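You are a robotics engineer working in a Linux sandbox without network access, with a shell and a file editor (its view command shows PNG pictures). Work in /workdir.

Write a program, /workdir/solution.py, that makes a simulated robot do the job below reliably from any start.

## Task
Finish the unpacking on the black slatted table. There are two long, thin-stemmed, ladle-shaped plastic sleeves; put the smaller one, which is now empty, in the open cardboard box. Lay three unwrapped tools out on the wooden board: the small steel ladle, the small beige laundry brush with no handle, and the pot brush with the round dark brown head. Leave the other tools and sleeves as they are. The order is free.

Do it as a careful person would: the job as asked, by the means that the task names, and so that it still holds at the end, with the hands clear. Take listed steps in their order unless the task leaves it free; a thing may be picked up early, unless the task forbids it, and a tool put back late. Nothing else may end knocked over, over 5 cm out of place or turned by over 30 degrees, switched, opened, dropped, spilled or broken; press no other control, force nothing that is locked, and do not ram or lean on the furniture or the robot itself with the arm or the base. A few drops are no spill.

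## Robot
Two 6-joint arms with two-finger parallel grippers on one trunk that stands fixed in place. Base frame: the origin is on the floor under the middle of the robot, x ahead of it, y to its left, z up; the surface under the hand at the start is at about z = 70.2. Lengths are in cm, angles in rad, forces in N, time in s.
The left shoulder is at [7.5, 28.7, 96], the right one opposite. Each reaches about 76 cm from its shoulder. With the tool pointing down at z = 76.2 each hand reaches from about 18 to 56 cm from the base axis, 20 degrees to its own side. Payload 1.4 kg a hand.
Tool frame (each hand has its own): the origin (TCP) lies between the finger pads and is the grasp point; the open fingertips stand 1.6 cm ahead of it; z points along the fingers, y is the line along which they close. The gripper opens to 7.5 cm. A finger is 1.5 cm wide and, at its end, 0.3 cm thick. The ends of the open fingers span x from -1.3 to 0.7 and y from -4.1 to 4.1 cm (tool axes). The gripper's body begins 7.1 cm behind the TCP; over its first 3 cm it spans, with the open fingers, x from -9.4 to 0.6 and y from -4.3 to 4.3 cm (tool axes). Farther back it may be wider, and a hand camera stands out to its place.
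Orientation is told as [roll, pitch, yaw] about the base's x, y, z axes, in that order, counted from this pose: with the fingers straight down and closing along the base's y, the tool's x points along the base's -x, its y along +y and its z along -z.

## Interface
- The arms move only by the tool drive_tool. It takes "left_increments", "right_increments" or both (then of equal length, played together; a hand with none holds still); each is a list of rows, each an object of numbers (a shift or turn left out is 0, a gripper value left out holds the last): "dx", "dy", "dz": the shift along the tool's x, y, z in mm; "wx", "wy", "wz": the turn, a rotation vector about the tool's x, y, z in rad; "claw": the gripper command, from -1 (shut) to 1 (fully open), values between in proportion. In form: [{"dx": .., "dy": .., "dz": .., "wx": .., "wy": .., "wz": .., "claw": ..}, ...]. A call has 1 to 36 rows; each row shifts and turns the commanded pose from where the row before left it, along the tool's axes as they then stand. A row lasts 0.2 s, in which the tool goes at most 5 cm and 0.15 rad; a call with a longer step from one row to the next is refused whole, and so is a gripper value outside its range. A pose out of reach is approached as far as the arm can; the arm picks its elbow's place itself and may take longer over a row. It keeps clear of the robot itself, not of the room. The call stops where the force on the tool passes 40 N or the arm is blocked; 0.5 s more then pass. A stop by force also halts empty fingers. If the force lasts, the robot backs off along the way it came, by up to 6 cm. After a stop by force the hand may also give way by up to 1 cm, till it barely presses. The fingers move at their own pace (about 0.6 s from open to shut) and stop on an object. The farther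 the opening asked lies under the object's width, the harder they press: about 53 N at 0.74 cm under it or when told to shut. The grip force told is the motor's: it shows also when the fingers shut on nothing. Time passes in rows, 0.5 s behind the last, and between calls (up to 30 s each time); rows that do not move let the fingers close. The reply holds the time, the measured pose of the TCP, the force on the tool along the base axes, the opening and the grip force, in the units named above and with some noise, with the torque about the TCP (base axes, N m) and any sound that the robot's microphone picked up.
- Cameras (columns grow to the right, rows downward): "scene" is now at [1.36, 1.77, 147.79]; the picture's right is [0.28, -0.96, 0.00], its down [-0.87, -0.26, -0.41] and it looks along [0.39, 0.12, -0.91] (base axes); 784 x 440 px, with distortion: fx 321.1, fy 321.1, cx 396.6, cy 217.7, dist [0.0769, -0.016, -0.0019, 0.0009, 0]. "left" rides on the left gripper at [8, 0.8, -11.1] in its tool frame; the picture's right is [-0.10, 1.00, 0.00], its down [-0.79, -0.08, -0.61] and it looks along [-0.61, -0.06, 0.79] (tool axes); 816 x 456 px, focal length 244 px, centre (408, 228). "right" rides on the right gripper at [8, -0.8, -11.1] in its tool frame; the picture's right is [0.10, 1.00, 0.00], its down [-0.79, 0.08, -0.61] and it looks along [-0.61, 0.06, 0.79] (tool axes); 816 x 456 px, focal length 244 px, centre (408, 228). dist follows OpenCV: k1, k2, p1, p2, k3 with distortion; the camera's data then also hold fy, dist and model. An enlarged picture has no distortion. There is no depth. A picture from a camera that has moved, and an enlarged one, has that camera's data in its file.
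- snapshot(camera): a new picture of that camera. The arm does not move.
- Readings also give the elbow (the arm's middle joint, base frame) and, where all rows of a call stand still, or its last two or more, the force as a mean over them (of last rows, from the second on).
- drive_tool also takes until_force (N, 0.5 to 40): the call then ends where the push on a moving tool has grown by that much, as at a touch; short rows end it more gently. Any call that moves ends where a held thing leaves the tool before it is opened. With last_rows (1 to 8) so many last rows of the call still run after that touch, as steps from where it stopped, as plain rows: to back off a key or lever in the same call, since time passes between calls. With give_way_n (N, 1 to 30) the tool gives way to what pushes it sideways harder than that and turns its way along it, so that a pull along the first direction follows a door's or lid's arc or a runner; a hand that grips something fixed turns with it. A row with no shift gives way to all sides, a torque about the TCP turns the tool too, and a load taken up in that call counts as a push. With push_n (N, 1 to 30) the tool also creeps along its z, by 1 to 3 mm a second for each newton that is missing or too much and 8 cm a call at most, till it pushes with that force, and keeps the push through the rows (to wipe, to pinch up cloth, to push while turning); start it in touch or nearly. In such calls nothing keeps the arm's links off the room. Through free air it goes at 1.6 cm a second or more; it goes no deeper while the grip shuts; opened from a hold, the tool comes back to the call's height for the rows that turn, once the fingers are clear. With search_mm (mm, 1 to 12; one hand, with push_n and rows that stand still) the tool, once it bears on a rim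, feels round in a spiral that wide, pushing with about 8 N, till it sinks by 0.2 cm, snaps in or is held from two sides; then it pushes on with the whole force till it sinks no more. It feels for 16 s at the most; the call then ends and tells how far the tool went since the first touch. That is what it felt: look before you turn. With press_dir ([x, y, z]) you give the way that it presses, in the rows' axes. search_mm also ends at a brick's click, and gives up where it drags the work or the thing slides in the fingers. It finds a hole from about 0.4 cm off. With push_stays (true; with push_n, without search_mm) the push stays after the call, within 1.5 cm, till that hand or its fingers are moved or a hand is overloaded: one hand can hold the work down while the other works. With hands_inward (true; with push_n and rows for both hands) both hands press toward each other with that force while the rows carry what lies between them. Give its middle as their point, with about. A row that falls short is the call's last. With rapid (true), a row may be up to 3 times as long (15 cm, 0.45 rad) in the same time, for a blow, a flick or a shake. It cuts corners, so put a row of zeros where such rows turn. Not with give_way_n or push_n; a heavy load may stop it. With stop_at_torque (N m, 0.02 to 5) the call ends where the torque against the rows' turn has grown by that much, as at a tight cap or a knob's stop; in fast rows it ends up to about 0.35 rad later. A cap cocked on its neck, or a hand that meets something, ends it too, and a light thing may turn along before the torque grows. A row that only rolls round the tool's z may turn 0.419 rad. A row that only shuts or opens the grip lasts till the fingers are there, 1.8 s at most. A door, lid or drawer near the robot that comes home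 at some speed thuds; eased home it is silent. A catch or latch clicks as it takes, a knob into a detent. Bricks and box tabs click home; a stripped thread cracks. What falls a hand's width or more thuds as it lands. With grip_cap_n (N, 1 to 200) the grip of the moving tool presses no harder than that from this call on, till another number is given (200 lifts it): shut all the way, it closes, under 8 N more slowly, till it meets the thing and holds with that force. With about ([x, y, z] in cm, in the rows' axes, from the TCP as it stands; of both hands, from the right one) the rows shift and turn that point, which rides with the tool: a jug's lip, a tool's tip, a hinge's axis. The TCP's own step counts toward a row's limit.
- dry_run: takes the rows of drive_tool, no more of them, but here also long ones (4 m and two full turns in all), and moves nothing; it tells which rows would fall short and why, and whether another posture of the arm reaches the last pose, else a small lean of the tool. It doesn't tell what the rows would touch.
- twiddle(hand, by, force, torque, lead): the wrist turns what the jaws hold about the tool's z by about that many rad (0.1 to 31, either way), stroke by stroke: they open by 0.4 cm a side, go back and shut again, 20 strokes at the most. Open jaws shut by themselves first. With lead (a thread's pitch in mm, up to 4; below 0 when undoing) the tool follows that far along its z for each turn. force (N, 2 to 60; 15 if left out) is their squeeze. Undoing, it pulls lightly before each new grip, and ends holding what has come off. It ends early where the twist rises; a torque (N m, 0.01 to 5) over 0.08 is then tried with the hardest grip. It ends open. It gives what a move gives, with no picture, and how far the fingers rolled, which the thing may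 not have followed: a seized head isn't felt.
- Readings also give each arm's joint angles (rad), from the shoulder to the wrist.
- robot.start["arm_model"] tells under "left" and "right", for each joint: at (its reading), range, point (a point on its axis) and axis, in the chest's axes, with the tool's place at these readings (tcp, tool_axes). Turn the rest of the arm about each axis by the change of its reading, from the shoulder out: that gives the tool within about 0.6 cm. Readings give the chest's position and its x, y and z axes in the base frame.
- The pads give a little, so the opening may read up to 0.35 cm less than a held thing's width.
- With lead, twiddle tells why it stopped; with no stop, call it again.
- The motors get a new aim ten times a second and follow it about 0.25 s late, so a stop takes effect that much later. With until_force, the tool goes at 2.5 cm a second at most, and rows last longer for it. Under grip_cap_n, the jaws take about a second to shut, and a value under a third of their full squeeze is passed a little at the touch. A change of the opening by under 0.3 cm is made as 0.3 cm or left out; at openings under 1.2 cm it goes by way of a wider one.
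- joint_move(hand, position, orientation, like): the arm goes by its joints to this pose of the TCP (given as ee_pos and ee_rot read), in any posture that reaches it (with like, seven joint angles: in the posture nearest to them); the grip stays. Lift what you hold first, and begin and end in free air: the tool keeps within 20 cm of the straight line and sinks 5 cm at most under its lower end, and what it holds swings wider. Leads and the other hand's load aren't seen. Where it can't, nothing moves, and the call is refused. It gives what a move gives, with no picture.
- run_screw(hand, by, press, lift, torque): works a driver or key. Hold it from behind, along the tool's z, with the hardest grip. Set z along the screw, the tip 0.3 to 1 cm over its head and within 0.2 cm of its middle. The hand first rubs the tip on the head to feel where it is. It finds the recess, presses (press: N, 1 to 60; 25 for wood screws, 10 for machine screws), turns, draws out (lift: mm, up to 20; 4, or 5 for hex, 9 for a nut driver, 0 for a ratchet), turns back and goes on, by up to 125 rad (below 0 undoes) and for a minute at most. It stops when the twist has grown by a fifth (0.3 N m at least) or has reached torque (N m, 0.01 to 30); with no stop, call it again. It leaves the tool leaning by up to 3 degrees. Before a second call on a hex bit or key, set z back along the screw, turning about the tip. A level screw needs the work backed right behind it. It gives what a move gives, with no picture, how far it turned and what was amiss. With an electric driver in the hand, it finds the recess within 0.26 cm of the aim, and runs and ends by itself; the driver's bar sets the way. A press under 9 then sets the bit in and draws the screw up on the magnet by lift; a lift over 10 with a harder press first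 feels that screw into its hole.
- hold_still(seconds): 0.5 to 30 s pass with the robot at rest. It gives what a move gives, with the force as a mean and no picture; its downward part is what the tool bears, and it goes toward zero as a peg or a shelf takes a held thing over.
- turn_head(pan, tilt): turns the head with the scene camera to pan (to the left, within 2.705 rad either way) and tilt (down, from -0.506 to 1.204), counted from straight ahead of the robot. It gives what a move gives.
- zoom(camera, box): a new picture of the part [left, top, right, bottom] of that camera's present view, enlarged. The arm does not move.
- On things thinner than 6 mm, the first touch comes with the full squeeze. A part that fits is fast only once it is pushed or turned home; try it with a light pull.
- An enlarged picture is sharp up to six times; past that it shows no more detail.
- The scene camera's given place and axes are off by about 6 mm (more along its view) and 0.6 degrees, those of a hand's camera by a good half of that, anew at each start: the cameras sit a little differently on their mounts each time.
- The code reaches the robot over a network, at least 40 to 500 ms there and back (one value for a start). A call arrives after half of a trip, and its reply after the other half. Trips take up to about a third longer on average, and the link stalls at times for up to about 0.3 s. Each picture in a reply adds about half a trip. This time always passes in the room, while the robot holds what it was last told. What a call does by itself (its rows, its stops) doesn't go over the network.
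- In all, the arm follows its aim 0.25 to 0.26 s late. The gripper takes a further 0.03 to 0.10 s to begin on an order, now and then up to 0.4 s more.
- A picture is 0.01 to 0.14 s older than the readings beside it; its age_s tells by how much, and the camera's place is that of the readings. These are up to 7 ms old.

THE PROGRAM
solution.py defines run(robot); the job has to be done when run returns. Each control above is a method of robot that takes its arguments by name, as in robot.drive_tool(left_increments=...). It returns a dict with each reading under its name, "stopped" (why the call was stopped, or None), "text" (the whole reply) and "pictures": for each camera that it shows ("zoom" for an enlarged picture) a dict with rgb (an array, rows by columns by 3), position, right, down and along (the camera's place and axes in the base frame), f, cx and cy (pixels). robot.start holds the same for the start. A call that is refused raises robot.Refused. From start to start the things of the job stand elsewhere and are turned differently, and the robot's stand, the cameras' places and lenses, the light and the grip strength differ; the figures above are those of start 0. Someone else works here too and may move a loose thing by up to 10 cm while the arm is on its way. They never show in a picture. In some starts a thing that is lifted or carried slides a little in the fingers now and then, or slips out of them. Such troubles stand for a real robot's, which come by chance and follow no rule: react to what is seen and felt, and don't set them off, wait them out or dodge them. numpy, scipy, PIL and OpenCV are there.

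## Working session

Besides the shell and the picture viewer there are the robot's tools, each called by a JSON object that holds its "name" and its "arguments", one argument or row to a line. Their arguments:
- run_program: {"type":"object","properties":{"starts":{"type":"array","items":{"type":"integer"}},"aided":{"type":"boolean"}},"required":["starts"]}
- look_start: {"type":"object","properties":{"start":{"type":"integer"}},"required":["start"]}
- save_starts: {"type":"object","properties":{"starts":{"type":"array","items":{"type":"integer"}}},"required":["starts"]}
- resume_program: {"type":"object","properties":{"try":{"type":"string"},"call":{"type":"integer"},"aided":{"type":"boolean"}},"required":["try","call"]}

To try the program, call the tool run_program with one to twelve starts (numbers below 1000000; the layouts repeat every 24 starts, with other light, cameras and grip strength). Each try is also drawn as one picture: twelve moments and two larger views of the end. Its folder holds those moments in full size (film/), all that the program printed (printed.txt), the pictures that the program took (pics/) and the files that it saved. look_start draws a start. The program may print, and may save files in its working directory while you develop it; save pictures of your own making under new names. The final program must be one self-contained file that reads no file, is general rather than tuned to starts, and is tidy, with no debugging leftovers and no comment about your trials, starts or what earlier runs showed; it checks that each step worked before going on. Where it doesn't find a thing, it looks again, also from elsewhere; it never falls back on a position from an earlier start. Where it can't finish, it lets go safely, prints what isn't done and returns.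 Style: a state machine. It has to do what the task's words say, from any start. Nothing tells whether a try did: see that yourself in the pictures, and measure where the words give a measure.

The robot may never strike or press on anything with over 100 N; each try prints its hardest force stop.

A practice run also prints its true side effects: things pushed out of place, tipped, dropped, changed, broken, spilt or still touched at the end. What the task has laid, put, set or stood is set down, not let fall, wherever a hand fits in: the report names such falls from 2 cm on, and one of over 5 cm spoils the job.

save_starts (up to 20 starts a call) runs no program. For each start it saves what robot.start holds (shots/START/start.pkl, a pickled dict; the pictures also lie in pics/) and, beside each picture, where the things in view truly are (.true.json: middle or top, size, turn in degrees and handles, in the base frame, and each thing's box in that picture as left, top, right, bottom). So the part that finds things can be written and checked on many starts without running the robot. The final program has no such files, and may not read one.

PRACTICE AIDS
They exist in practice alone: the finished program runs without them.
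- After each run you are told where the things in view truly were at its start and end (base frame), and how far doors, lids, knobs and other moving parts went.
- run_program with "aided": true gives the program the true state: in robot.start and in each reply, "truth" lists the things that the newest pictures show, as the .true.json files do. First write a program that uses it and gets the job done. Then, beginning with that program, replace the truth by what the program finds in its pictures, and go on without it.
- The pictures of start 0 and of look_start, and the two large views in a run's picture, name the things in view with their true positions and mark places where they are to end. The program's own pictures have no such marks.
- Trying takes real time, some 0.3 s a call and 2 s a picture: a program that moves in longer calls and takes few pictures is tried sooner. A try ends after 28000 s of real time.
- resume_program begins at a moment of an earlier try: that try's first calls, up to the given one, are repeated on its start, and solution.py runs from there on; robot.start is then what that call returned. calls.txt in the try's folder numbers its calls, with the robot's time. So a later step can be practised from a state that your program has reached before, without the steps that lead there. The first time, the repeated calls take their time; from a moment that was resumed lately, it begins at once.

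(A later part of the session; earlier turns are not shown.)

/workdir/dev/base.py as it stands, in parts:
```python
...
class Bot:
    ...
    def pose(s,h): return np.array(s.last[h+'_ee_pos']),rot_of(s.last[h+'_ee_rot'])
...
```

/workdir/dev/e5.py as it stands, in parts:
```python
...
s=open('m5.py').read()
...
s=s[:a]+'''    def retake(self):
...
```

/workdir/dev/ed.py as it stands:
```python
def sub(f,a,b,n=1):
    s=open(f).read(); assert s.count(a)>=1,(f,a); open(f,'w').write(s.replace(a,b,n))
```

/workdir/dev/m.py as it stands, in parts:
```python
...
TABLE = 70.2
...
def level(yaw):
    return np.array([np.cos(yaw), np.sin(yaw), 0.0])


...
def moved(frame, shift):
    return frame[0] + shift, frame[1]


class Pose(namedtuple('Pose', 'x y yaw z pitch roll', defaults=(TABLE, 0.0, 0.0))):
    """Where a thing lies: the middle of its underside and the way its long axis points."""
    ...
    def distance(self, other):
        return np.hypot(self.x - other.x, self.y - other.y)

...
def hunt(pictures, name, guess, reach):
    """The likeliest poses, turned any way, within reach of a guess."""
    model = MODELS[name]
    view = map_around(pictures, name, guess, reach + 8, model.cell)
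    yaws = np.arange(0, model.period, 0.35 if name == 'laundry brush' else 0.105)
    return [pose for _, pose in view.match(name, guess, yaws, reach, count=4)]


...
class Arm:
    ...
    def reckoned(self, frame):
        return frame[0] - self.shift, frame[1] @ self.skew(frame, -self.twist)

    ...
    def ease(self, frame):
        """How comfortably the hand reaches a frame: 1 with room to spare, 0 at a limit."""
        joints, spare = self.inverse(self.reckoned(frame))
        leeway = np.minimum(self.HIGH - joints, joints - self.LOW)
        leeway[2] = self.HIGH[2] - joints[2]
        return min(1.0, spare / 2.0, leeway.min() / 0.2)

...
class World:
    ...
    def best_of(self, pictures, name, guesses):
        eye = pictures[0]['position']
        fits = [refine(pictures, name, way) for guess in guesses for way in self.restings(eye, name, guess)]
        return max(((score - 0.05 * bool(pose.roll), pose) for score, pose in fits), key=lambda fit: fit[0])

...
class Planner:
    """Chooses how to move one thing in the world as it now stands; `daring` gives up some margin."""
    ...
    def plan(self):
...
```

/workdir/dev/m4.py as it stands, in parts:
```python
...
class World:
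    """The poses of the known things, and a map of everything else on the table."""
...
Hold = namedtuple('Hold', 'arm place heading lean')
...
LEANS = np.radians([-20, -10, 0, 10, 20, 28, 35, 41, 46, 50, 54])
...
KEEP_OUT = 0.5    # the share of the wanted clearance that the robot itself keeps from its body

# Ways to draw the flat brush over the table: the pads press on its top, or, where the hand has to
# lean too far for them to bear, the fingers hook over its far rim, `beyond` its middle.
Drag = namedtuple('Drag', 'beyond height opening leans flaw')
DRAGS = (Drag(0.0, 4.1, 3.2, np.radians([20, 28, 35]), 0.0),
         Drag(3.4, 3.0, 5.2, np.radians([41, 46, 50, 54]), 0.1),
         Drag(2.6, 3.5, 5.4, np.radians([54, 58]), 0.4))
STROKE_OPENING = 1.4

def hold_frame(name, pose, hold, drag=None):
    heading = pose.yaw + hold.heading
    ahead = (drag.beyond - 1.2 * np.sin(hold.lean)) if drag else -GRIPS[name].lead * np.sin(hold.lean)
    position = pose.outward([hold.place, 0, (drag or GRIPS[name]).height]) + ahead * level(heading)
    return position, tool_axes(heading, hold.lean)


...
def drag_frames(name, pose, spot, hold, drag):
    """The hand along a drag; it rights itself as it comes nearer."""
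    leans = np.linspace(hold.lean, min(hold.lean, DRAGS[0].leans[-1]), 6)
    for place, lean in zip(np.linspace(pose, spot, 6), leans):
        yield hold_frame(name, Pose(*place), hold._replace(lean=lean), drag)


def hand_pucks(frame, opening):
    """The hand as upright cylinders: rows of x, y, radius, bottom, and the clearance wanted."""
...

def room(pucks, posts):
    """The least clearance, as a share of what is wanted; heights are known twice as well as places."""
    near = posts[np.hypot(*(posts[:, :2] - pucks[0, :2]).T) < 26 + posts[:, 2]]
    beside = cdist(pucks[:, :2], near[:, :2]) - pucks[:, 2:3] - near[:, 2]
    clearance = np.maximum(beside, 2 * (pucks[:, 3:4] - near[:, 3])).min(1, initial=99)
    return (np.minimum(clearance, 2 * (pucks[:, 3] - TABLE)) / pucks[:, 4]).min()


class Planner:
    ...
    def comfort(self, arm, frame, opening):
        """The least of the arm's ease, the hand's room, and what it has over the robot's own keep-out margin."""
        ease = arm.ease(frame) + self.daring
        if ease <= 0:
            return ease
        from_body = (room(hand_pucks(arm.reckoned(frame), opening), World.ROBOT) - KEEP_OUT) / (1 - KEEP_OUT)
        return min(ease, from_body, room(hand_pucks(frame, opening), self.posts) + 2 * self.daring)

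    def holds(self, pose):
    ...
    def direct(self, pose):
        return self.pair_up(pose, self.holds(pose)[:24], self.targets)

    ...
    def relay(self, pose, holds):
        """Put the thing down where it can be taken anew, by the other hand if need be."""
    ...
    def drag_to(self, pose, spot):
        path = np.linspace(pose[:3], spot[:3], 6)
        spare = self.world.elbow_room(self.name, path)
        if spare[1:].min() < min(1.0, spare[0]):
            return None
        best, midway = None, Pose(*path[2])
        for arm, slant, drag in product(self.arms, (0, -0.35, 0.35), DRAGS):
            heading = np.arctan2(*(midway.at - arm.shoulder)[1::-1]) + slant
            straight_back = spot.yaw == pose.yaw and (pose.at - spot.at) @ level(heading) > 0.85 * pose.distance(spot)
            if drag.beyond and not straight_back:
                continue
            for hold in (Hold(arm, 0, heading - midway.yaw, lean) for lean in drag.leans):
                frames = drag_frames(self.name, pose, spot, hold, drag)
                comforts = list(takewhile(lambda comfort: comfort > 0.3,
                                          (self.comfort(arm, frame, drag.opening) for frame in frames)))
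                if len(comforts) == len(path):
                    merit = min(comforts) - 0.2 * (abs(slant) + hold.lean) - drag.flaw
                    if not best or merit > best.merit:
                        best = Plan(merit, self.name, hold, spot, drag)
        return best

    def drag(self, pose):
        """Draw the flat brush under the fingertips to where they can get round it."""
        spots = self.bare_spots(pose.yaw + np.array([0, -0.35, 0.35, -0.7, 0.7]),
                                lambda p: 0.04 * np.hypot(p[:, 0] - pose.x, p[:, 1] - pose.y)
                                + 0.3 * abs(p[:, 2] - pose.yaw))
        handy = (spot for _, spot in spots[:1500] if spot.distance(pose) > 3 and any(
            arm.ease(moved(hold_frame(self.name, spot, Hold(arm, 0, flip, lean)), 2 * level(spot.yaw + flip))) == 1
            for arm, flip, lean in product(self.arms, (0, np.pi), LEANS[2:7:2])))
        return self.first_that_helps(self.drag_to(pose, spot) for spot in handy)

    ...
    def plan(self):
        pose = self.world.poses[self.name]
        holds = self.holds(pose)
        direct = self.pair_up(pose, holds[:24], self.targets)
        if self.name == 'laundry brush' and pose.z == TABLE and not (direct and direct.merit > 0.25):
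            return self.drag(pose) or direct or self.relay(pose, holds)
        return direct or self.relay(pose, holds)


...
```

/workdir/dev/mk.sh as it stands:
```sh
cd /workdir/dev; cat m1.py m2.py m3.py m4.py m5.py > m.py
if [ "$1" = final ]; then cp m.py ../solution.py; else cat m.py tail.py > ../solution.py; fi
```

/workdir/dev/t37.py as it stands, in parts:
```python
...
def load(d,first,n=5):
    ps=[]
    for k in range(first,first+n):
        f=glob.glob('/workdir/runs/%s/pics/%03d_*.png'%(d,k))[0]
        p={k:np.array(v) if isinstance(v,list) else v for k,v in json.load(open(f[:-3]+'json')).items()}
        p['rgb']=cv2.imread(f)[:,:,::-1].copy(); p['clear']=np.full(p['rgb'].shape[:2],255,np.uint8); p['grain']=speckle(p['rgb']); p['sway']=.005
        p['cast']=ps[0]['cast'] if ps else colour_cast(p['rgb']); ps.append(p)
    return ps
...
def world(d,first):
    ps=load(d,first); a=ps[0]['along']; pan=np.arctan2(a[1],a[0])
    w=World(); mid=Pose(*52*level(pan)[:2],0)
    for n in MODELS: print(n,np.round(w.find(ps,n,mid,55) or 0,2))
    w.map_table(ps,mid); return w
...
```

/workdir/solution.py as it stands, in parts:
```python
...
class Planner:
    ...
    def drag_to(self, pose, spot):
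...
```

```bash
cd /workdir && cat runs/067_start123/printed.txt; ls runs/067_start123/pics | grep png | tail -70 | tr '\n' ' '; awk 'NR>165' runs/067_start123/calls.txt | cut -c1-60 | tr '\n' ';' | cut -c1-3000
```

```text
Interrupted in carry: stopped in row 20 (right hand): the held thing left the tool; the commanded pose is now the measured one
Not done: pot brush.
000_left.png 000_right.png 000_scene.png 005_scene.png 011_left.png 017_right.png 019_scene.png 020_zoom.png 021_zoom.png 022_scene.png 023_zoom.png 024_zoom.png 025_zoom.png 026_zoom.png 032_right.png 037_right.png 050_scene.png 053_scene.png 058_scene.png 059_zoom.png 060_zoom.png 061_zoom.png 062_zoom.png 067_right.png 072_right.png 084_scene.png 092_scene.png 096_scene.png 097_zoom.png 098_zoom.png 099_zoom.png 100_zoom.png 105_right.png 108_right.png 123_scene.png 128_scene.png 132_right.png 136_scene.png 137_zoom.png 138_zoom.png 139_zoom.png 140_zoom.png 145_left.png 149_left.png 153_left.png 162_left.png 175_scene.png 176_zoom.png 177_zoom.png 178_zoom.png 179_zoom.png 183_right.png 188_right.png 202_scene.png 203_zoom.png 204_zoom.png 205_zoom.png 206_zoom.png 209_right.png 211_right.png 214_right.png 216_right.png 218_right.png 220_right.png 166 374.6 s drive_tool;167 376.8 s drive_tool;168 378.1 s drive_tool;169 380.5 s drive_tool;170 386.3 s drive_tool;171 388.2 s hold_still;172 389.5 s drive_tool;173 391.6 s drive_tool;174 396.6 s drive_tool;175 397.0 s snapshot;176 397.7 s zoom;177 398.4 s zoom;178 399.1 s zoom;179 399.7 s zoom;180 409.0 s drive_tool;181 410.2 s drive_tool;182 410.7 s snapshot;183 416.2 s drive_tool;184 416.7 s snapshot;185 423.3 s drive_tool;186 423.7 s snapshot;187 429.2 s drive_tool;188 429.7 s snapshot;189 436.0 s drive_tool;190 436.4 s snapshot;191 441.9 s drive_tool;192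 442.3 s snapshot;193 451.4 s drive_tool;
```

View /workdir/runs/067_start123/film.png

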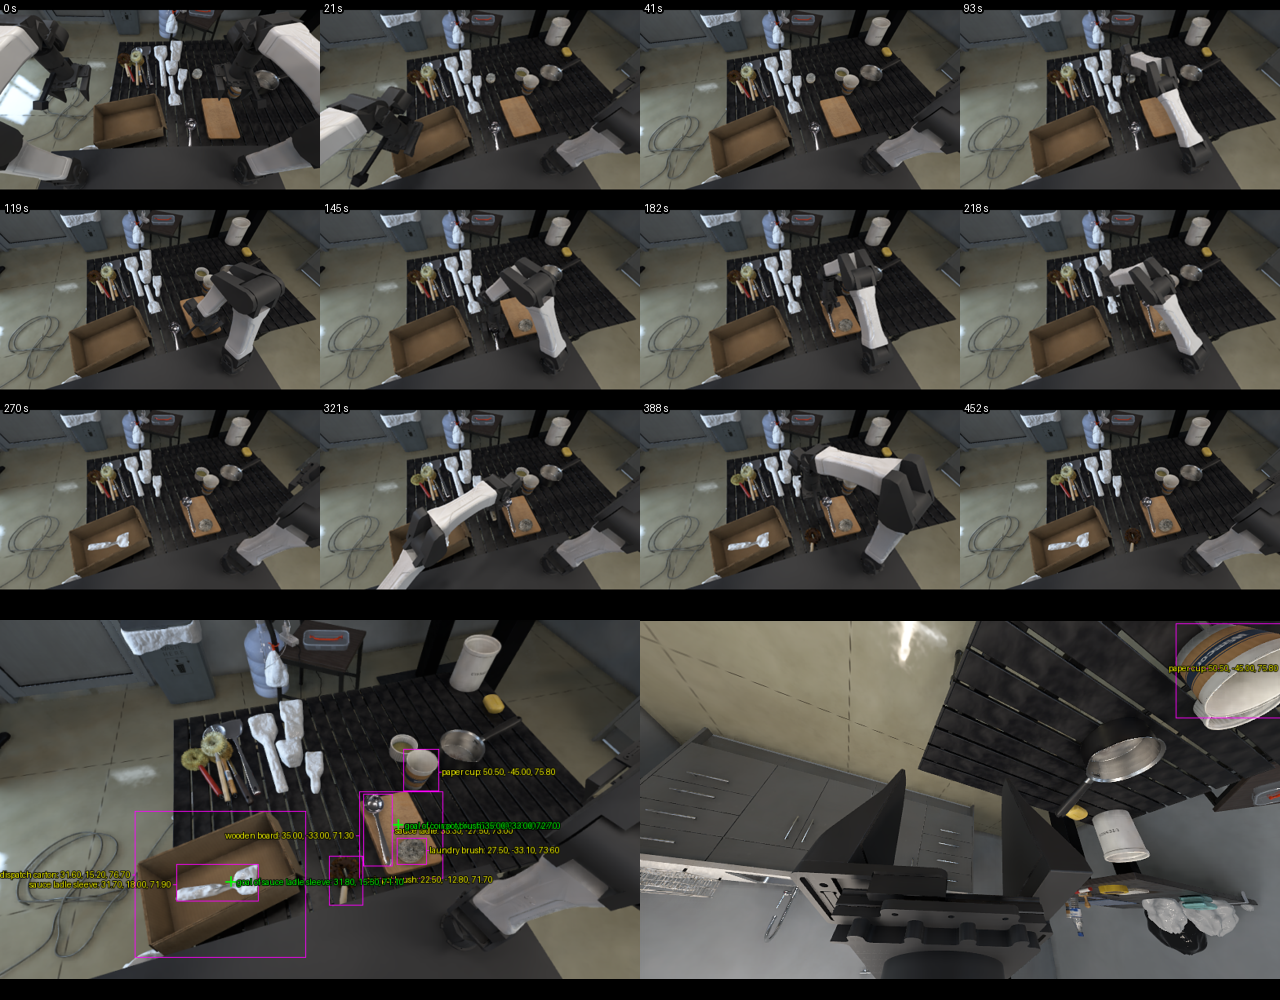

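```bash
cd /workdir/dev && cat ed.py; cat > e23.py <<'EOF'
from ed import sub
sub('m4.py','''def room(pucks, posts):
    """The least clearance, as a share of what is wanted; heights are known twice as well as places."""''','''def room(pucks, posts, ground=TABLE):
    """The least clearance, as a share of what is wanted; heights are known twice as well as places."""''')
sub('m4.py','2 * (pucks[:, 3] - TABLE)) / pucks[:, 4]).min()','2 * (pucks[:, 3] - ground)) / pucks[:, 4]).min()')
sub('m4.py','''        from_body = (room(hand_pucks(arm.reckoned(frame), opening), World.ROBOT) - KEEP_OUT) / (1 - KEEP_OUT)
        return min(ease, from_body, room(hand_pucks(frame, opening), self.posts) + 2 * self.daring)
''','''        from_body = room(hand_pucks(arm.reckoned(frame), opening), World.ROBOT, ground=0)
        from_things = room(hand_pucks(frame, opening), self.posts)
        return min(ease, (from_body - KEEP_OUT) / (1 - KEEP_OUT), from_things + 2 * self.daring)
''')
sub('m4.py','''# Ways to draw the flat brush over the table: the pads press on its top, or, where the hand has to
# lean too far for them to bear, the fingers hook over its far rim, `beyond` its middle.
Drag = namedtuple('Drag', 'beyond height opening leans flaw')
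DRAGS = (Drag(0.0, 4.1, 3.2, np.radians([20, 28, 35]), 0.0),
         Drag(3.4, 3.0, 5.2, np.radians([41, 46, 50, 54]), 0.1),
         Drag(2.6, 3.5, 5.4, np.radians([54, 58]), 0.4))
''','''# Ways to draw a brush over the table: the pads press on its top at a `place` along it, or, where the hand
# has to lean too far for them to bear, the fingers hook over its far rim, `beyond` that place.
Drag = namedtuple('Drag', 'place beyond height opening leans flaw')
DRAGS = {
    'laundry brush': (Drag(0, 0.0, 4.1, 3.2, np.radians([20, 28, 35]), 0.0),
                      Drag(0, 3.4, 3.0, 5.2, np.radians([41, 46, 50, 54]), 0.1),
                      Drag(0, 2.6, 3.5, 5.4, np.radians([54, 58]), 0.4)),
    'pot brush': (Drag(4.6, 0.0, 4.7, 2.0, np.radians([0, 10, 20, 28, 35]), 0.0),),
}
DRAG_LEAN = np.radians(35)    # the most at which the pads bear
''')
sub('m4.py','min(hold.lean, DRAGS[0].leans[-1])','min(hold.lean, DRAG_LEAN)')
sub('m4.py','''product(self.arms, (0, -0.35, 0.35), DRAGS):''','''product(self.arms, (0, -0.35, 0.35), DRAGS[self.name]):''')
sub('m4.py','''(Hold(arm, 0, heading - midway.yaw, lean) for lean in drag.leans)''','''(Hold(arm, drag.place, heading - midway.yaw, lean) for lean in drag.leans)''')
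sub('m4.py','''        """Draw the flat brush under the fingertips to where they can get round it."""
''','''        """Draw a brush under the fingertips to where they can get round it."""
        if self.name not in DRAGS or pose.z != TABLE:
            return None
''')
sub('m4.py','''        handy = (spot for _, spot in spots[:1500] if spot.distance(pose) > 3 and any(
            arm.ease(moved(hold_frame(self.name, spot, Hold(arm, 0, flip, lean)), 2 * level(spot.yaw + flip))) == 1
            for arm, flip, lean in product(self.arms, (0, np.pi), LEANS[2:7:2])))
''','''        holds = [Hold(*way) for way in product(self.arms, self.grip.places[:1], (0, np.pi), LEANS[2:7:2])]
        handy = (spot for _, spot in spots[:1500] if spot.distance(pose) > 3 and any(
            hold.arm.ease(moved(hold_frame(self.name, spot, hold), 2 * level(spot.yaw + hold.heading))) == 1
            for hold in holds))
''')
sub('m4.py','''        if self.name == 'laundry brush' and pose.z == TABLE and not (direct and direct.merit > 0.25):
            return self.drag(pose) or direct or self.relay(pose, holds)
        return direct or self.relay(pose, holds)
''','''        if self.name == 'laundry brush' and not (direct and direct.merit > 0.25):
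            return self.drag(pose) or direct or self.relay(pose, holds)
        return direct or self.relay(pose, holds) or self.drag(pose)
''')
EOF
python3 e23.py && sh mk.sh && python3 t37.py 067_start121 235 ladle | head -22; python3 t37.py 067_start123 202 "pot brush" 2>&1 | head -22
```

```text
def sub(f,a,b,n=1):
    s=open(f).read(); assert s.count(a)>=1,(f,a); open(f,'w').write(s.replace(a,b,n))
board [ 75.59 -37.45   2.36  70.2    0.     0.  ]
box [ 48.56 -77.02   0.91  70.2    0.     0.  ]
cup [ 73.01 -18.25   0.    70.2    0.     0.  ]
sleeve [ 48.56 -77.02   0.91  70.8    0.     0.  ]
ladle [ 70.64 -58.73   2.34  70.2    0.     0.  ]
laundry brush [ 73.62 -30.2   -0.47  72.4    0.     0.  ]
pot brush [ 78.08 -42.14   0.21  72.4    0.     0.  ]
daring 0 80
0.15 0.20 right [2.2  3.14 0.94] -0.05
0.23 0.57 right [2.2  3.39 0.94] -0.43
Plan(merit=np.float64(-0.052573464646290174), name='ladle', hold=Hold(arm=<m.Arm object at 0x7f69532f1450>, place=2.2, heading=3.141592653589793, lean=np.float64(0.9424777960769379)), target=Pose(x=np.float64(73.66957673016782), y=np.float64(-35.0949346312821), yaw=np.float64(3.089044520419351), z=72.4, pitch=0.0, roll=0.0), drag=None)
daring 0.3 80
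0.83 0.57 right [2.2  3.39 0.94] 0.17
0.45 0.20 right [2.2  3.14 0.94] 0.25
0.38 0.56 right [2.2  3.39 0.87] -0.17
0.18 0.67 right [0.5  3.39 0.94] -0.49
Plan(merit=np.float64(0.25119135930612935), name='ladle', hold=Hold(arm=<m.Arm object at 0x7f69532f1450>, place=2.2, heading=3.141592653589793, lean=np.float64(0.9424777960769379)), target=Pose(x=np.float64(73.66957673016782), y=np.float64(-35.0949346312821), yaw=np.float64(3.089044520419351), z=72.4, pitch=0.0, roll=0.0), drag=None)
2.2 0 41 ease -1.79 room 2.29 own 0.96 spare -3.6
2.2 0 46 ease -0.99 room 1.50 own 1.03 spare -2.0
2.2 0 50 ease -0.39 room 0.87 own 0.87 spare -0.8
2.2 0 54 ease 0.15 room 0.23 own 0.23 spare 0.3
2.2 0 58 ease 0.64 room -0.40 own -0.40 spare 1.3
board [ 33.98 -32.64   0.    70.2    0.     0.  ]
box [31.18 15.38  1.78 70.2   0.    0.  ]
cup [ 49.23 -44.59   0.    70.2    0.     0.  ]
sleeve [31.18 15.38  1.78 70.8   0.    0.  ]
ladle [ 34.57 -26.96  -0.11  72.4    0.     0.  ]
laundry brush [ 26.67 -32.97   1.75  72.4    0.     0.  ]
pot brush 0
Traceback (most recent call last):
  File "/workdir/dev/t37.py", line 20, in <module>
    w=world(d,first); pose=w.poses[name]
                           ~~~~~~~^^^^^^
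KeyError: 'pot brush'
```

View /workdir/runs/067_start123/pics/205_zoom.png

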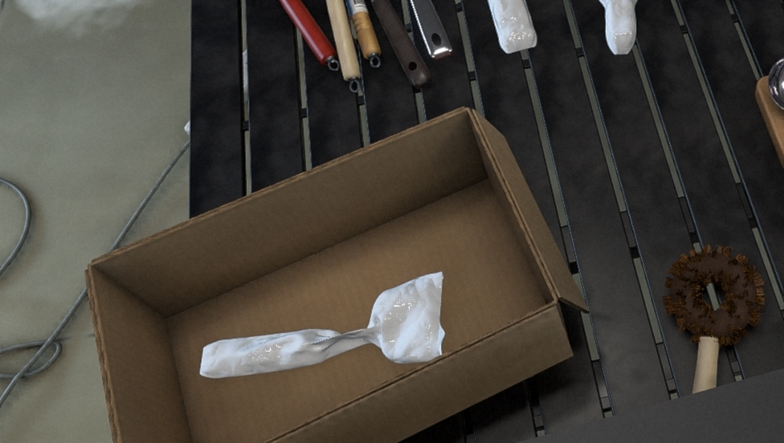

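```bash
cd /workdir/dev && cat > t38.py <<'EOF'
from t37 import *
import time
ps=load('067_start123',202); w=world('067_start123',202)
g=Pose(21.9,-12.6,-0.35)
print(w.best_of(ps,'pot brush',hunt(ps,'pot brush',g,6)))
sc,pose=w.best_of(ps,'pot brush',hunt(ps,'pot brush',g,6)); w.poses['pot brush']=pose
for d in (0,.3):
    t=time.time(); pl=Planner(w,arms,'pot brush',d); p=pl.plan(); print(len(pl.targets),p,p and p.hold.arm.hand,time.time()-t)
EOF
python3 t38.py | tail -4
```

```text
pot brush 0
(0.3730196487993834, Pose(x=np.float64(22.049999999999997), y=np.float64(-12.75), yaw=np.float64(-0.4558254296197579), z=70.2, pitch=0.0, roll=0.0))
80 Plan(merit=np.float64(0.8950934149601134), name='pot brush', hold=Hold(arm=<m.Arm object at 0x7fb5165f5450>, place=4.6, heading=np.float64(1.4946320143650107), lean=np.float64(0.17453292519943295)), target=Pose(x=np.float64(34.0), y=np.float64(-13.0), yaw=np.float64(-0.4558254296197579), z=70.2, pitch=0.0, roll=0.0), drag=Drag(place=4.6, beyond=0.0, height=4.7, opening=2.0, leans=array([0.        , 0.17453293, 0.34906585, 0.48869219, 0.61086524]), flaw=0.0)) right 0.9115915298461914
80 Plan(merit=np.float64(1.23), name='pot brush', hold=Hold(arm=<m.Arm object at 0x7fb5165f5450>, place=4.6, heading=np.float64(1.4946320143650107), lean=np.float64(0.0)), target=Pose(x=np.float64(34.0), y=np.float64(-13.0), yaw=np.float64(-0.4558254296197579), z=70.2, pitch=0.0, roll=0.0), drag=Drag(place=4.6, beyond=0.0, height=4.7, opening=2.0, leans=array([0.        , 0.17453293, 0.34906585, 0.48869219, 0.61086524]), flaw=0.0)) right 0.9141628742218018
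```

{"name": "resume_program", "arguments": {
  "try": "067_start123",
  "call": 174,
  "aided": true
}}

```text
start 123: the program ran to its end; ended at 549 s after 58 calls; force stops 0; side effects: brush coir was dropped, not set down; coir pot brush was let fall 24 cm into its place; picture: runs/070_start123/film.png
truly, at the start (base frame, cm): sauce ladle sleeve middle [54.9, -8.5, 70.9]; dispatch carton middle [31.6, 15.2, 76.7], turned -78.0 degrees; sauce ladle middle [23.5, -15.7, 70.6], turned -8.0 degrees; wooden board middle [35.0, -33.0, 71.3], turned 0.0 degrees; laundry brush middle [66.5, -25.4, 71.4], turned -26.0 degrees; coir pot brush middle [72.7, 22.1, 74.6], turned 16.0 degrees; paper cup middle [50.5, -45.0, 75.8], turned -90.0 degrees
truly, at the end (base frame, cm): sauce ladle sleeve middle [31.7, 18.0, 71.9]; dispatch carton middle [31.6, 15.2, 76.7], turned -78.0 degrees; sauce ladle middle [36.3, -28.6, 73.9], turned 16.0 degrees; wooden board middle [35.0, -33.0, 71.3], turned 0.0 degrees; laundry brush middle [25.1, -33.5, 73.6], turned -84.0 degrees; coir pot brush middle [39.4, -35.2, 74.0], turned 3.0 degrees; paper cup middle [50.5, -45.0, 75.8], turned -90.0 degrees
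Not done: ladle.
```

```bash
cd /workdir; ls runs/070_start123; cat runs/070_start123/printed.txt; cut -c1-200 runs/070_start123/log.txt | head -120
```

```text
calls.pkl
calls.txt
film
film.png
finds.pkl
log.txt
pics
printed.txt
solution.py
Not done: ladle.
  0 396.3 BEGIN
  0 396.3 ORIENT
  3 401.7   find#0 head board [0.6] [29.3 -33.0 1.0 70.2] err [-5.7 0.0 1.0]
  3 401.7   find#1 head box [0.87] [31.1 15.3 102.3 70.2] err [-0.5 0.1 0.3]
  4 407.0 CALIBRATE
 14 430.0   find#2 head board [0.64] [29.4 -32.8 1.0 70.2] err [-5.6 0.2 1.0]
 15 430.0   find#3 head box [0.86] [31.2 15.5 101.3 70.2] err [-0.4 0.3 -0.7]
 15 430.0   head [0.1 -0.1 -0.1] [-0.03 -0.22 0.24] left[-0.01 0.21 -0.25][-2.7 0.1 -3.9]-0.00 right[-0.01 -0.15 -0.37][3.5 0.6 1.6]0.84 boarderr [-1.0 0.6 -0.1] boxerr [-0.1 0.9 -0.8]
 15 430.0 SURVEY
 20 430.0   find#5 head board [0.66] [33.7 -32.4 -0.1 70.2] err [-1.3 0.6 -0.1]
 20 430.0   find#6 head box [0.85] [31.5 15.9 101.2 70.2] err [-0.1 0.7 -0.8]
 20 430.0   find#7 head cup [0.82] [49.2 -44.3 0.0 70.2] err [-1.3 0.7 -1.7]
 20 430.0   find#8 head sleeve [] [31.5 15.9 101.2 70.8] err [-0.3 -2.8 17.1]
 20 430.0   find#9 head ladle [0.56] [34.9 -28.3 21.0 72.4] err [-1.4 0.3 5.0]
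 20 430.0   find#10 head laundry brush [0.86] [24.2 -32.9 91.3 72.4] err [-0.9 0.6 -4.7]
 20 430.0   find#11 head pot brush [0.7] [38.0 -34.2 11.0 73.1] err [-1.4 1.0 8.0]
 20 430.0 CHOOSE
 20 430.0   plan ladle  right merit 0.23 place 0.5 head 0 lean 41 -> [31.2 -32.6 44.2 72.4] cpu 0.4
 20 430.0 APPROACH
 22 467.6 ALIGN
 23 468.8     settle [35.4 -28.1 80.5] off tool-xy/z [0.07 -0.08 -0.04] rot [-0.1 0.2 0.0] lag [0.3 0.0 0.1]
 24 468.8   find#12 hand ladle [0.31, 0.33] [32.9 -25.6 -12.1 72.4] err [-3.4 3.0 -28.1]
 24 468.8   plan ladle  right merit 0.99 place 2.2 head 0 lean 10 -> [32.1 -26.1 -6.6 72.4] cpu 3.2
 24 468.8 APPROACH
 26 477.3 ALIGN
 27 478.5     settle [35.0 -26.1 80.5] off tool-xy/z [-0.04 -0.01 -0.10] rot [0.0 0.4 0.2] lag [0.3 0.1 0.3]
 28 478.5   find#13 hand ladle [0.32, 0.45] [34.4 -28.7 22.0 72.4] err [-1.9 -0.1 6.0]
 28 478.5   plan ladle  right merit 0.43 place 0.5 head 0 lean 41 -> [31.2 -32.6 44.2 72.4] cpu 2.9
 28 478.5 APPROACH
 30 486.8 ALIGN
 31 487.9     settle [34.8 -28.5 80.5] off tool-xy/z [-0.18 0.11 -0.25] rot [0.0 0.4 0.2] lag [0.2 0.2 -0.1]
 32 487.9   find#14 hand ladle [0.31, 0.34] [32.8 -25.8 -10.1 72.4] err [-3.5 2.8 -26.1]
 32 487.9   plan ladle  right merit 0.99 place 2.2 head 0 lean 10 -> [32.1 -26.1 -6.6 72.4] cpu 3.1
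 32 487.9 APPROACH
 34 497.1 ALIGN
 35 498.2     settle [35.0 -26.2 80.5] off tool-xy/z [-0.06 -0.03 -0.06] rot [-0.1 0.3 0.1] lag [0.3 0.1 0.2]
 36 498.2   find#15 hand ladle [0.34, 0.46] [34.3 -28.6 21.0 72.4] err [-2.0 -0.0 5.0]
 36 498.2   plan ladle  right merit 0.44 place 0.5 head 0 lean 41 -> [31.2 -32.6 44.2 72.4] cpu 2.9
 36 498.2 APPROACH
 38 506.4 ALIGN
 39 507.6     settle [34.8 -28.5 80.5] off tool-xy/z [-0.01 0.02 -0.10] rot [-0.3 0.2 0.3] lag [0.2 0.1 -0.0]
 40 507.6   find#16 hand ladle [0.31, 0.34] [32.9 -25.7 -10.1 72.4] err [-3.4 2.9 -26.1]
 40 507.6   plan ladle  right merit 0.99 place 2.2 head 0 lean 10 -> [32.1 -26.1 -6.6 72.4] cpu 3.1
 40 507.6 APPROACH
 42 516.9 ALIGN
 43 518.0     settle [35.1 -26.1 80.5] off tool-xy/z [-0.10 -0.04 -0.08] rot [-0.1 0.3 0.0] lag [0.2 0.1 0.2]
 44 518.0   find#17 hand ladle [0.35, 0.48] [34.3 -28.7 22.0 72.4] err [-2.0 -0.1 6.0]
 44 518.0   plan ladle  right merit 0.44 place 0.5 head 0 lean 41 -> [31.2 -32.6 44.2 72.4] cpu 2.9
 44 518.0 APPROACH
 46 526.1 ALIGN
 47 527.2     settle [34.8 -28.5 80.5] off tool-xy/z [0.07 0.02 -0.10] rot [-0.2 -0.2 0.4] lag [0.3 0.1 -0.0]
 48 527.2   find#18 hand ladle [0.31, 0.35] [33.0 -25.9 -10.1 72.4] err [-3.3 2.7 -26.1]
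 48 527.2   plan ladle  right merit 0.99 place 2.2 head 0 lean 10 -> [32.1 -26.1 -6.6 72.4] cpu 3.1
 48 527.2 APPROACH
 50 536.5 ALIGN
 51 537.6     settle [35.1 -26.3 80.5] off tool-xy/z [0.02 -0.02 -0.02] rot [0.4 0.1 0.3] lag [0.3 0.1 0.3]
 52 537.6   find#19 hand ladle [0.32, 0.46] [34.3 -28.7 21.0 72.4] err [-2.0 -0.1 5.0]
 52 537.6 SURVEY
 58 545.5   find#20 head board [0.65] [33.7 -32.4 -0.1 70.2] err [-1.3 0.6 -0.1]
 58 545.5   find#21 head box [0.85] [31.3 15.7 102.2 70.2] err [-0.3 0.5 0.2]
 58 545.5   find#22 head cup [0.82] [49.2 -44.3 0.0 70.2] err [-1.3 0.7 -1.7]
 58 545.5   find#23 head sleeve [] [31.3 15.7 102.2 70.8] err [-0.5 -2.9 18.1]
 58 545.5   find#24 head ladle [0.57] [35.0 -28.3 21.0 72.4] err [-1.3 0.3 5.0]
 58 545.5   find#25 head laundry brush [0.86] [24.2 -32.9 91.3 72.4] err [-0.9 0.6 -4.7]
 58 545.5   find#26 head pot brush [0.71] [38.0 -34.2 11.0 73.1] err [-1.4 1.0 8.0]
 58 545.5 CHOOSE
 58 545.5 FINISH
 58 545.5 PRINT Not done: ladle.
 58 545.5 real 210 s
```

View /workdir/runs/070_start123/film.png

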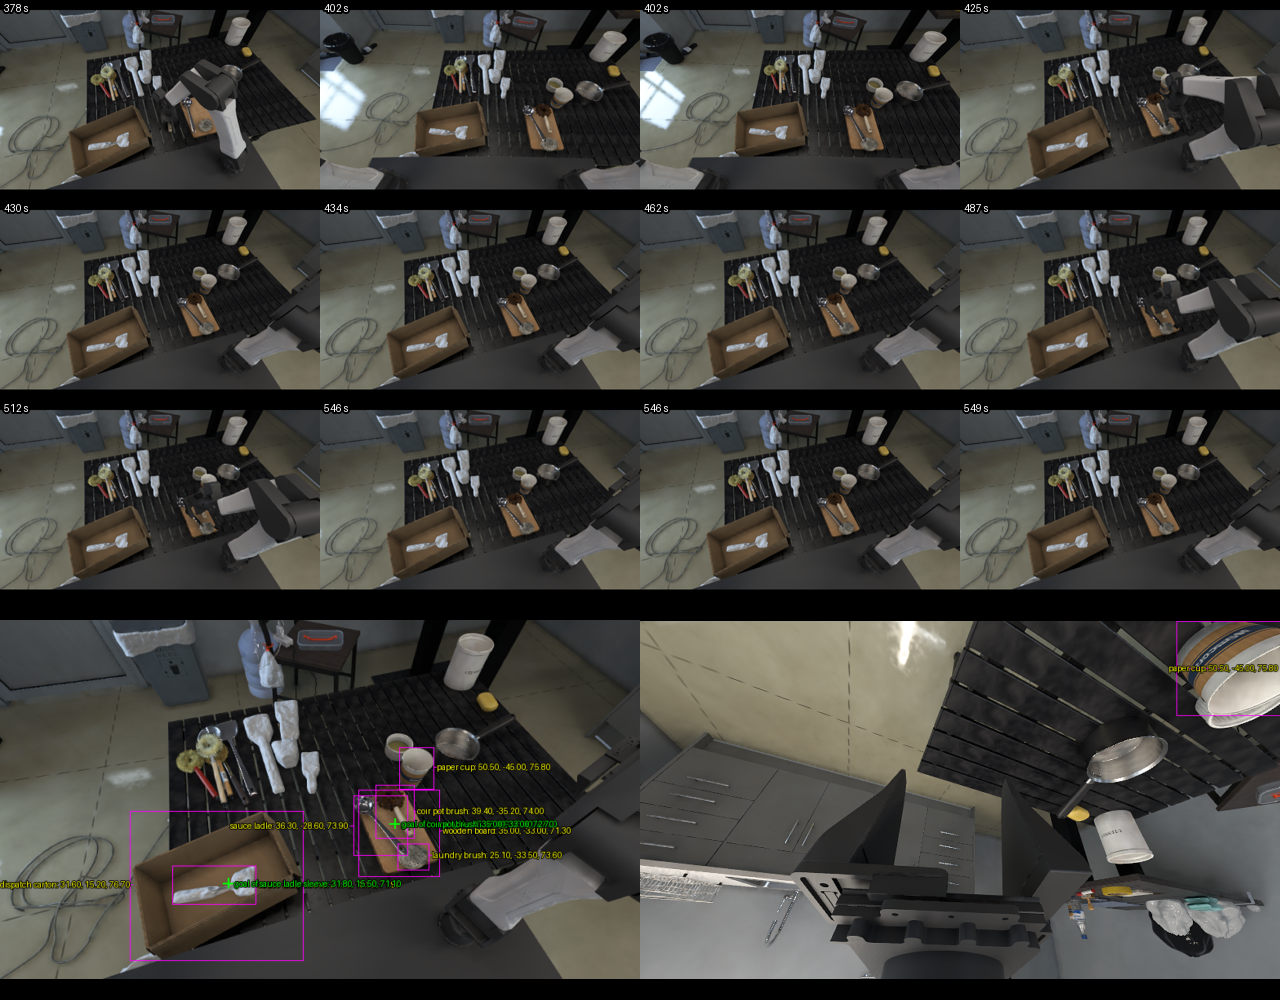

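```bash
cd /workdir && awk 'NR>135 && NR<171' runs/067_start123/calls.txt | tr '\n' ';'; echo; sed -n 80,140p dev/tail.py | cut -c1-260
```

```text
136 313.5 s drive_tool;137 320.6 s drive_tool;138 321.1 s snapshot;139 326.9 s drive_tool;140 328.5 s drive_tool;141 330.2 s drive_tool;142 331.6 s drive_tool;143 332.7 s drive_tool;144 333.8 s drive_tool;145 335.4 s drive_tool;146 336.7 s drive_tool;147 339.1 s drive_tool;148 347.2 s drive_tool;149 349.4 s drive_tool;150 349.8 s snapshot;151 350.5 s zoom;152 351.2 s zoom;153 351.9 s zoom;154 352.5 s zoom;155 356.4 s drive_tool;156 361.9 s drive_tool;157 363.3 s drive_tool;158 363.7 s snapshot;159 366.0 s drive_tool;160 367.2 s drive_tool;161 368.3 s drive_tool;162 368.7 s snapshot;163 370.5 s drive_tool;164 371.6 s drive_tool;165 372.8 s drive_tool;166 374.6 s drive_tool;167 376.8 s drive_tool;168 378.1 s drive_tool;169 380.5 s drive_tool;170 386.3 s drive_tool;
                    p=s.plan; _log('  plan',p.name,('hook%.1f'%p.drag.beyond if p.drag.beyond else 'drag') if p.drag else '',p.hold.arm.hand,'merit %.2f place %.1f head %.0f lean %.0f'%(p.merit,p.hold.place,np.degrees(p.hold.heading),np.degrees(p.hold.lean)),'
                if n=='try_lift': _log('  shut rise %.1f squeeze %.1f'%(s.arm.frame[0][2]-s.load[2][0][2],s.arm.squeeze))
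                if n=='look_in_box': _log('  boxed',s.world.boxed)
                if n=='calibrate':
                    _log('  head',_f(s.head.offset[:3]),_f(np.degrees(s.head.offset[3:]),2),*[a.hand+_f(a.shift,2)+_f(np.degrees(a.twist))+'%.2f'%a.mount for a in s.arms],*[k+_terr(k,s.world.poses[k]) for k in('board','box')])
                return r
            st.__name__=n; return st
        setattr(Job,n,mk(n,getattr(Job,n)))
    c0=calibrate
    def cal(head,arms,poses,shots):
        _P.append(dict(name='cal',poses={n:tuple(p) for n,p in poses.items()},truth=dict(_S[0].truth),mounts=[a.mount for a in arms],wide=_keep(head.wide),shots=[('head' if o is head else o.hand,n,_keep(p),r,tuple(f)) for o,n,p,r,f in shots]))
        return c0(head,arms,poses,shots)
    globals()['calibrate']=cal
def run(robot):
    _S[0]=_Spy(robot); _patch(); pr=print
    globals()['print']=lambda *a:(_log('PRINT',*a),pr(*a))
    try: _J[0]=Job(_S[0]); _J[0].run()
    finally:
        _log('real %.0f s'%(_tm.time()-_S[0].t0)); open('log.txt','w').write('\n'.join(_L)+'\n'); _pk.dump((_P,{v[1]:v[2:] for v in _pics.values()}),open('finds.pkl','wb')); _pk.dump(_C,open('calls.pkl','wb'))
```

```bash
cd /workdir/dev && cat > exp11.py <<'EOF'

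# probe: the first move of the pot brush pushes it under the plate
_p0=Planner.plan; _once=[0]
def _plan(s):
    if s.name=='pot brush' and not _once[0]:
        pose=s.world.poses[s.name]; spot=pose._replace(x=22.3)
        e0=s.world.elbow_room; s.world.elbow_room=lambda n,p:np.full(len(p),5.)
        p=s.drag_to(pose,spot); del s.world.elbow_room
        if p: _once[0]=1; return p
    return _p0(s)
Planner.plan=_plan
EOF
sh mk.sh && cat exp11.py >> ../solution.py
```

```text
(no output)
```

{"name": "resume_program", "arguments": {
  "try": "067_start123",
  "call": 149,
  "aided": true
}}

```text
start 123: the program ran to its end; ended at 617 s after 84 calls; force stops 0; side effects: brush coir was dropped, not set down; coir pot brush was let fall 16 cm into its place; picture: runs/071_start123/film.png
truly, at the start (base frame, cm): sauce ladle sleeve middle [54.9, -8.5, 70.9]; dispatch carton middle [31.6, 15.2, 76.7], turned -78.0 degrees; sauce ladle middle [23.5, -15.7, 70.6], turned -8.0 degrees; wooden board middle [35.0, -33.0, 71.3], turned 0.0 degrees; laundry brush middle [66.5, -25.4, 71.4], turned -26.0 degrees; coir pot brush middle [72.7, 22.1, 74.6], turned 16.0 degrees; paper cup middle [50.5, -45.0, 75.8], turned -90.0 degrees
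truly, at the end (base frame, cm): sauce ladle sleeve middle [31.6, 18.3, 71.9]; dispatch carton middle [31.5, 15.6, 76.7], turned -78.0 degrees; sauce ladle middle [36.3, -27.5, 73.0], turned -7.0 degrees; wooden board middle [35.0, -33.0, 71.3], turned 0.0 degrees; laundry brush middle [27.5, -33.1, 73.6], turned -74.0 degrees; coir pot brush middle [20.0, -5.6, 71.6], turned -2.0 degrees; paper cup middle [50.5, -45.0, 75.8], turned -90.0 degrees
Interrupted in carry: stopped in row 20 (right hand): the held thing left the tool; the commanded pose is now the measured one
Not done: pot brush.
```

```bash
cd /workdir && cut -c1-200 runs/071_start123/log.txt | head -150
```

```text
  0 349.4 BEGIN
  0 349.4 ORIENT
  2 351.0   find#0 head board [0.8] [34.1 -33.0 -1.0 70.2] err [-0.9 0.0 -1.0]
  2 351.0   find#1 head box [0.87] [31.0 15.2 102.3 70.2] err [-0.6 0.1 0.3]
  3 356.3 CALIBRATE
 13 379.7   find#2 head board [0.85] [33.9 -32.7 0.0 70.2] err [-1.1 0.3 0.0]
 14 379.7   find#3 head box [0.86] [31.1 15.5 102.3 70.2] err [-0.5 0.3 0.3]
 14 379.7   head [0.1 -0.2 0.0] [0.17 -0.23 0.07] left[0.05 0.15 -0.35][-2.7 -0.4 -4.0]-0.00 right[-0.13 -0.05 -0.29][2.0 -1.1 1.5]0.31 boarderr [-0.6 0.4 -0.0] boxerr [0.2 0.7 -0.6]
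 14 379.7 SURVEY
 19 379.7   find#5 head board [0.86] [34.4 -32.6 -0.0 70.2] err [-0.6 0.4 -0.0]
 19 379.7   find#6 head box [0.84] [31.6 15.6 102.4 70.2] err [0.0 0.4 0.4]
 19 379.7   find#7 head cup [0.83] [49.7 -44.5 0.0 70.2] err [-0.8 0.5 -1.7]
 19 379.7   find#8 head sleeve [] [31.6 15.6 102.4 70.8] err [-0.2 -3.1 18.3]
 19 379.7   find#9 head ladle [0.55] [35.1 -26.9 -6.1 72.4] err [-1.2 0.6 0.9]
 19 379.7   find#10 head laundry brush [0.92] [27.2 -32.9 97.3 72.4] err [-0.3 0.2 -8.7]
 19 379.7   find#11 head pot brush [0.69] [35.9 -14.3 -5.1 73.1] err [-2.2 0.9 1.9]
 19 379.7 CHOOSE
 19 379.7   plan pot brush drag right merit 0.83 place 4.6 head 38 lean 0 -> [22.3 -14.3 -5.1 73.1] cpu 0.4
 19 379.7 APPROACH
 21 417.9 ALIGN
 22 419.1     settle [38.9 -14.6 84.9] off tool-xy/z [0.02 -0.07 0.01] rot [0.3 0.0 0.0] lag [0.1 -0.7 0.1]
 23 419.1   fit#12 [37.5 -15.8 -9.8 73.1 17.2] err [-0.6 -0.6 -2.8]
 25 423.5     settle [40.5 -16.3 82.3] off tool-xy/z [0.08 -0.04 0.05] rot [-0.1 -0.0 -0.0] lag [0.2 -0.3 0.2]
 26 423.5   fit#13 [37.7 -16.1 -11.3 73.1 17.2] err [-0.4 -0.9 -4.3]
 29 428.2     settle [40.7 -16.7 82.4] off tool-xy/z [-0.10 0.02 -0.11] rot [0.0 0.2 0.3] lag [0.1 -0.3 -0.2]
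 29 428.2 DRAG
 32 432.6     settle [40.7 -16.7 80.2] off tool-xy/z [-0.02 -0.03 -0.12] rot [-0.0 0.1 0.1] lag [0.4 -0.3 0.2]
 41 449.1 SURVEY
 47 454.6   find#14 head board [0.86] [34.4 -32.6 -0.0 70.2] err [-0.6 0.4 -0.0]
 47 454.6   find#15 head box [0.85] [31.6 15.7 102.4 70.2] err [0.0 0.5 0.4]
 47 454.6   find#16 head cup [0.83] [49.7 -44.5 0.0 70.2] err [-0.8 0.5 -1.7]
 47 454.6   find#17 head sleeve [] [31.6 15.7 102.4 70.8] err [-0.2 -2.9 18.3]
 47 454.6   find#18 head ladle [0.55] [35.1 -26.9 -6.1 72.4] err [-1.2 0.6 0.9]
 47 454.6   find#19 head laundry brush [0.92] [27.2 -32.9 97.3 72.4] err [-0.3 0.2 -8.7]
 47 454.6   find#20 head pot brush [0.0, 0.66] [35.5 -7.3 -11.1 70.2] err [-0.5 0.2 -1.1]
 47 454.6 CHOOSE
 47 454.6   plan pot brush  right merit 0.52 place -3.5 head 0 lean -20 -> [36.8 -37.0 14.1 72.4] cpu 0.4
 47 454.6 APPROACH
 49 483.7 ALIGN
 50 484.8     settle [32.1 -6.6 78.4] off tool-xy/z [0.07 -0.21 -0.33] rot [0.4 0.3 0.3] lag [0.6 -0.5 -0.0]
 51 484.8   fit#21 [35.0 -7.4 -11.2 70.2 -0.0] err [-1.0 0.1 -1.2]
 54 489.9     settle [31.6 -6.7 75.8] off tool-xy/z [-0.10 -0.09 -0.12] rot [0.0 0.0 0.2] lag [0.8 -0.6 0.0]
 55 489.9   fit#22 [35.1 -7.4 -10.0 70.2 -0.0] err [-0.9 0.1 -0.0]
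 57 493.4     settle [31.7 -6.8 75.8] off tool-xy/z [-0.01 0.07 -0.08] rot [-0.0 0.4 0.1] lag [0.6 -0.5 -0.1]
 57 493.4 GRASP
 59 496.7     settle [31.7 -6.8 72.4] off tool-xy/z [-0.11 0.04 0.18] rot [0.2 0.3 -0.1] lag [0.5 -0.5 0.0]
 60 499.2     shut 1.87
 60 499.2 CARRY
 61 504.7 STOP right pos [33.8 -10.0 91.0] F [-0.6 0.7 1.0] q [0.46 0.69 0.00 1.28 1.45 1.36 0.52] aim [34.2 -37.9 92.6] [-0.16 0.53 1.47 1.45 -0.10 -0.41] open 0.0
 61 504.7 PRINT Interrupted in carry: stopped in row 20 (right hand): the held thing left the tool; the commanded pose is now the measured one
 61 504.7 RECOVER
 64 510.3 SURVEY
 70 516.1   find#23 head board [0.86] [34.4 -32.6 -0.0 70.2] err [-0.6 0.4 -0.0]
 70 516.1   find#24 head box [0.83] [31.6 16.1 101.4 70.2] err [0.1 0.5 -0.6]
 70 516.1   find#25 head cup [0.83] [49.7 -44.5 0.0 70.2] err [-0.8 0.5 -1.7]
 70 516.1   find#26 head sleeve [] [31.6 16.1 101.4 70.8] err [-0.2 -2.8 17.3]
 70 516.1   find#27 head ladle [0.55] [35.1 -26.9 -6.1 72.4] err [-1.2 0.6 0.9]
 70 516.1   find#28 head laundry brush [0.91] [27.2 -32.9 97.3 72.4] err [-0.3 0.2 -8.7]
 70 516.1   find#29 head pot brush [0.0, 0.34] None 
 70 516.1 CHOOSE
 70 516.1 SCOUT
 73 538.8   find#30 hand pot brush [0.1] None 
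 75 551.8   find#31 hand pot brush [0.1] None 
 77 564.9   find#32 hand pot brush [0.05] None 
 79 576.8   find#33 hand pot brush [0.27] None 
 81 589.6   find#34 hand pot brush [0.17] None 
 83 601.4   find#35 hand pot brush [0.54] [19.4 -6.8 -8.1 73.1] err [-0.6 -1.2 -6.1]
 83 601.4 CHOOSE
 83 601.4 FINISH
 84 616.3 PRINT Not done: pot brush.
 84 616.3 real 344 s
```

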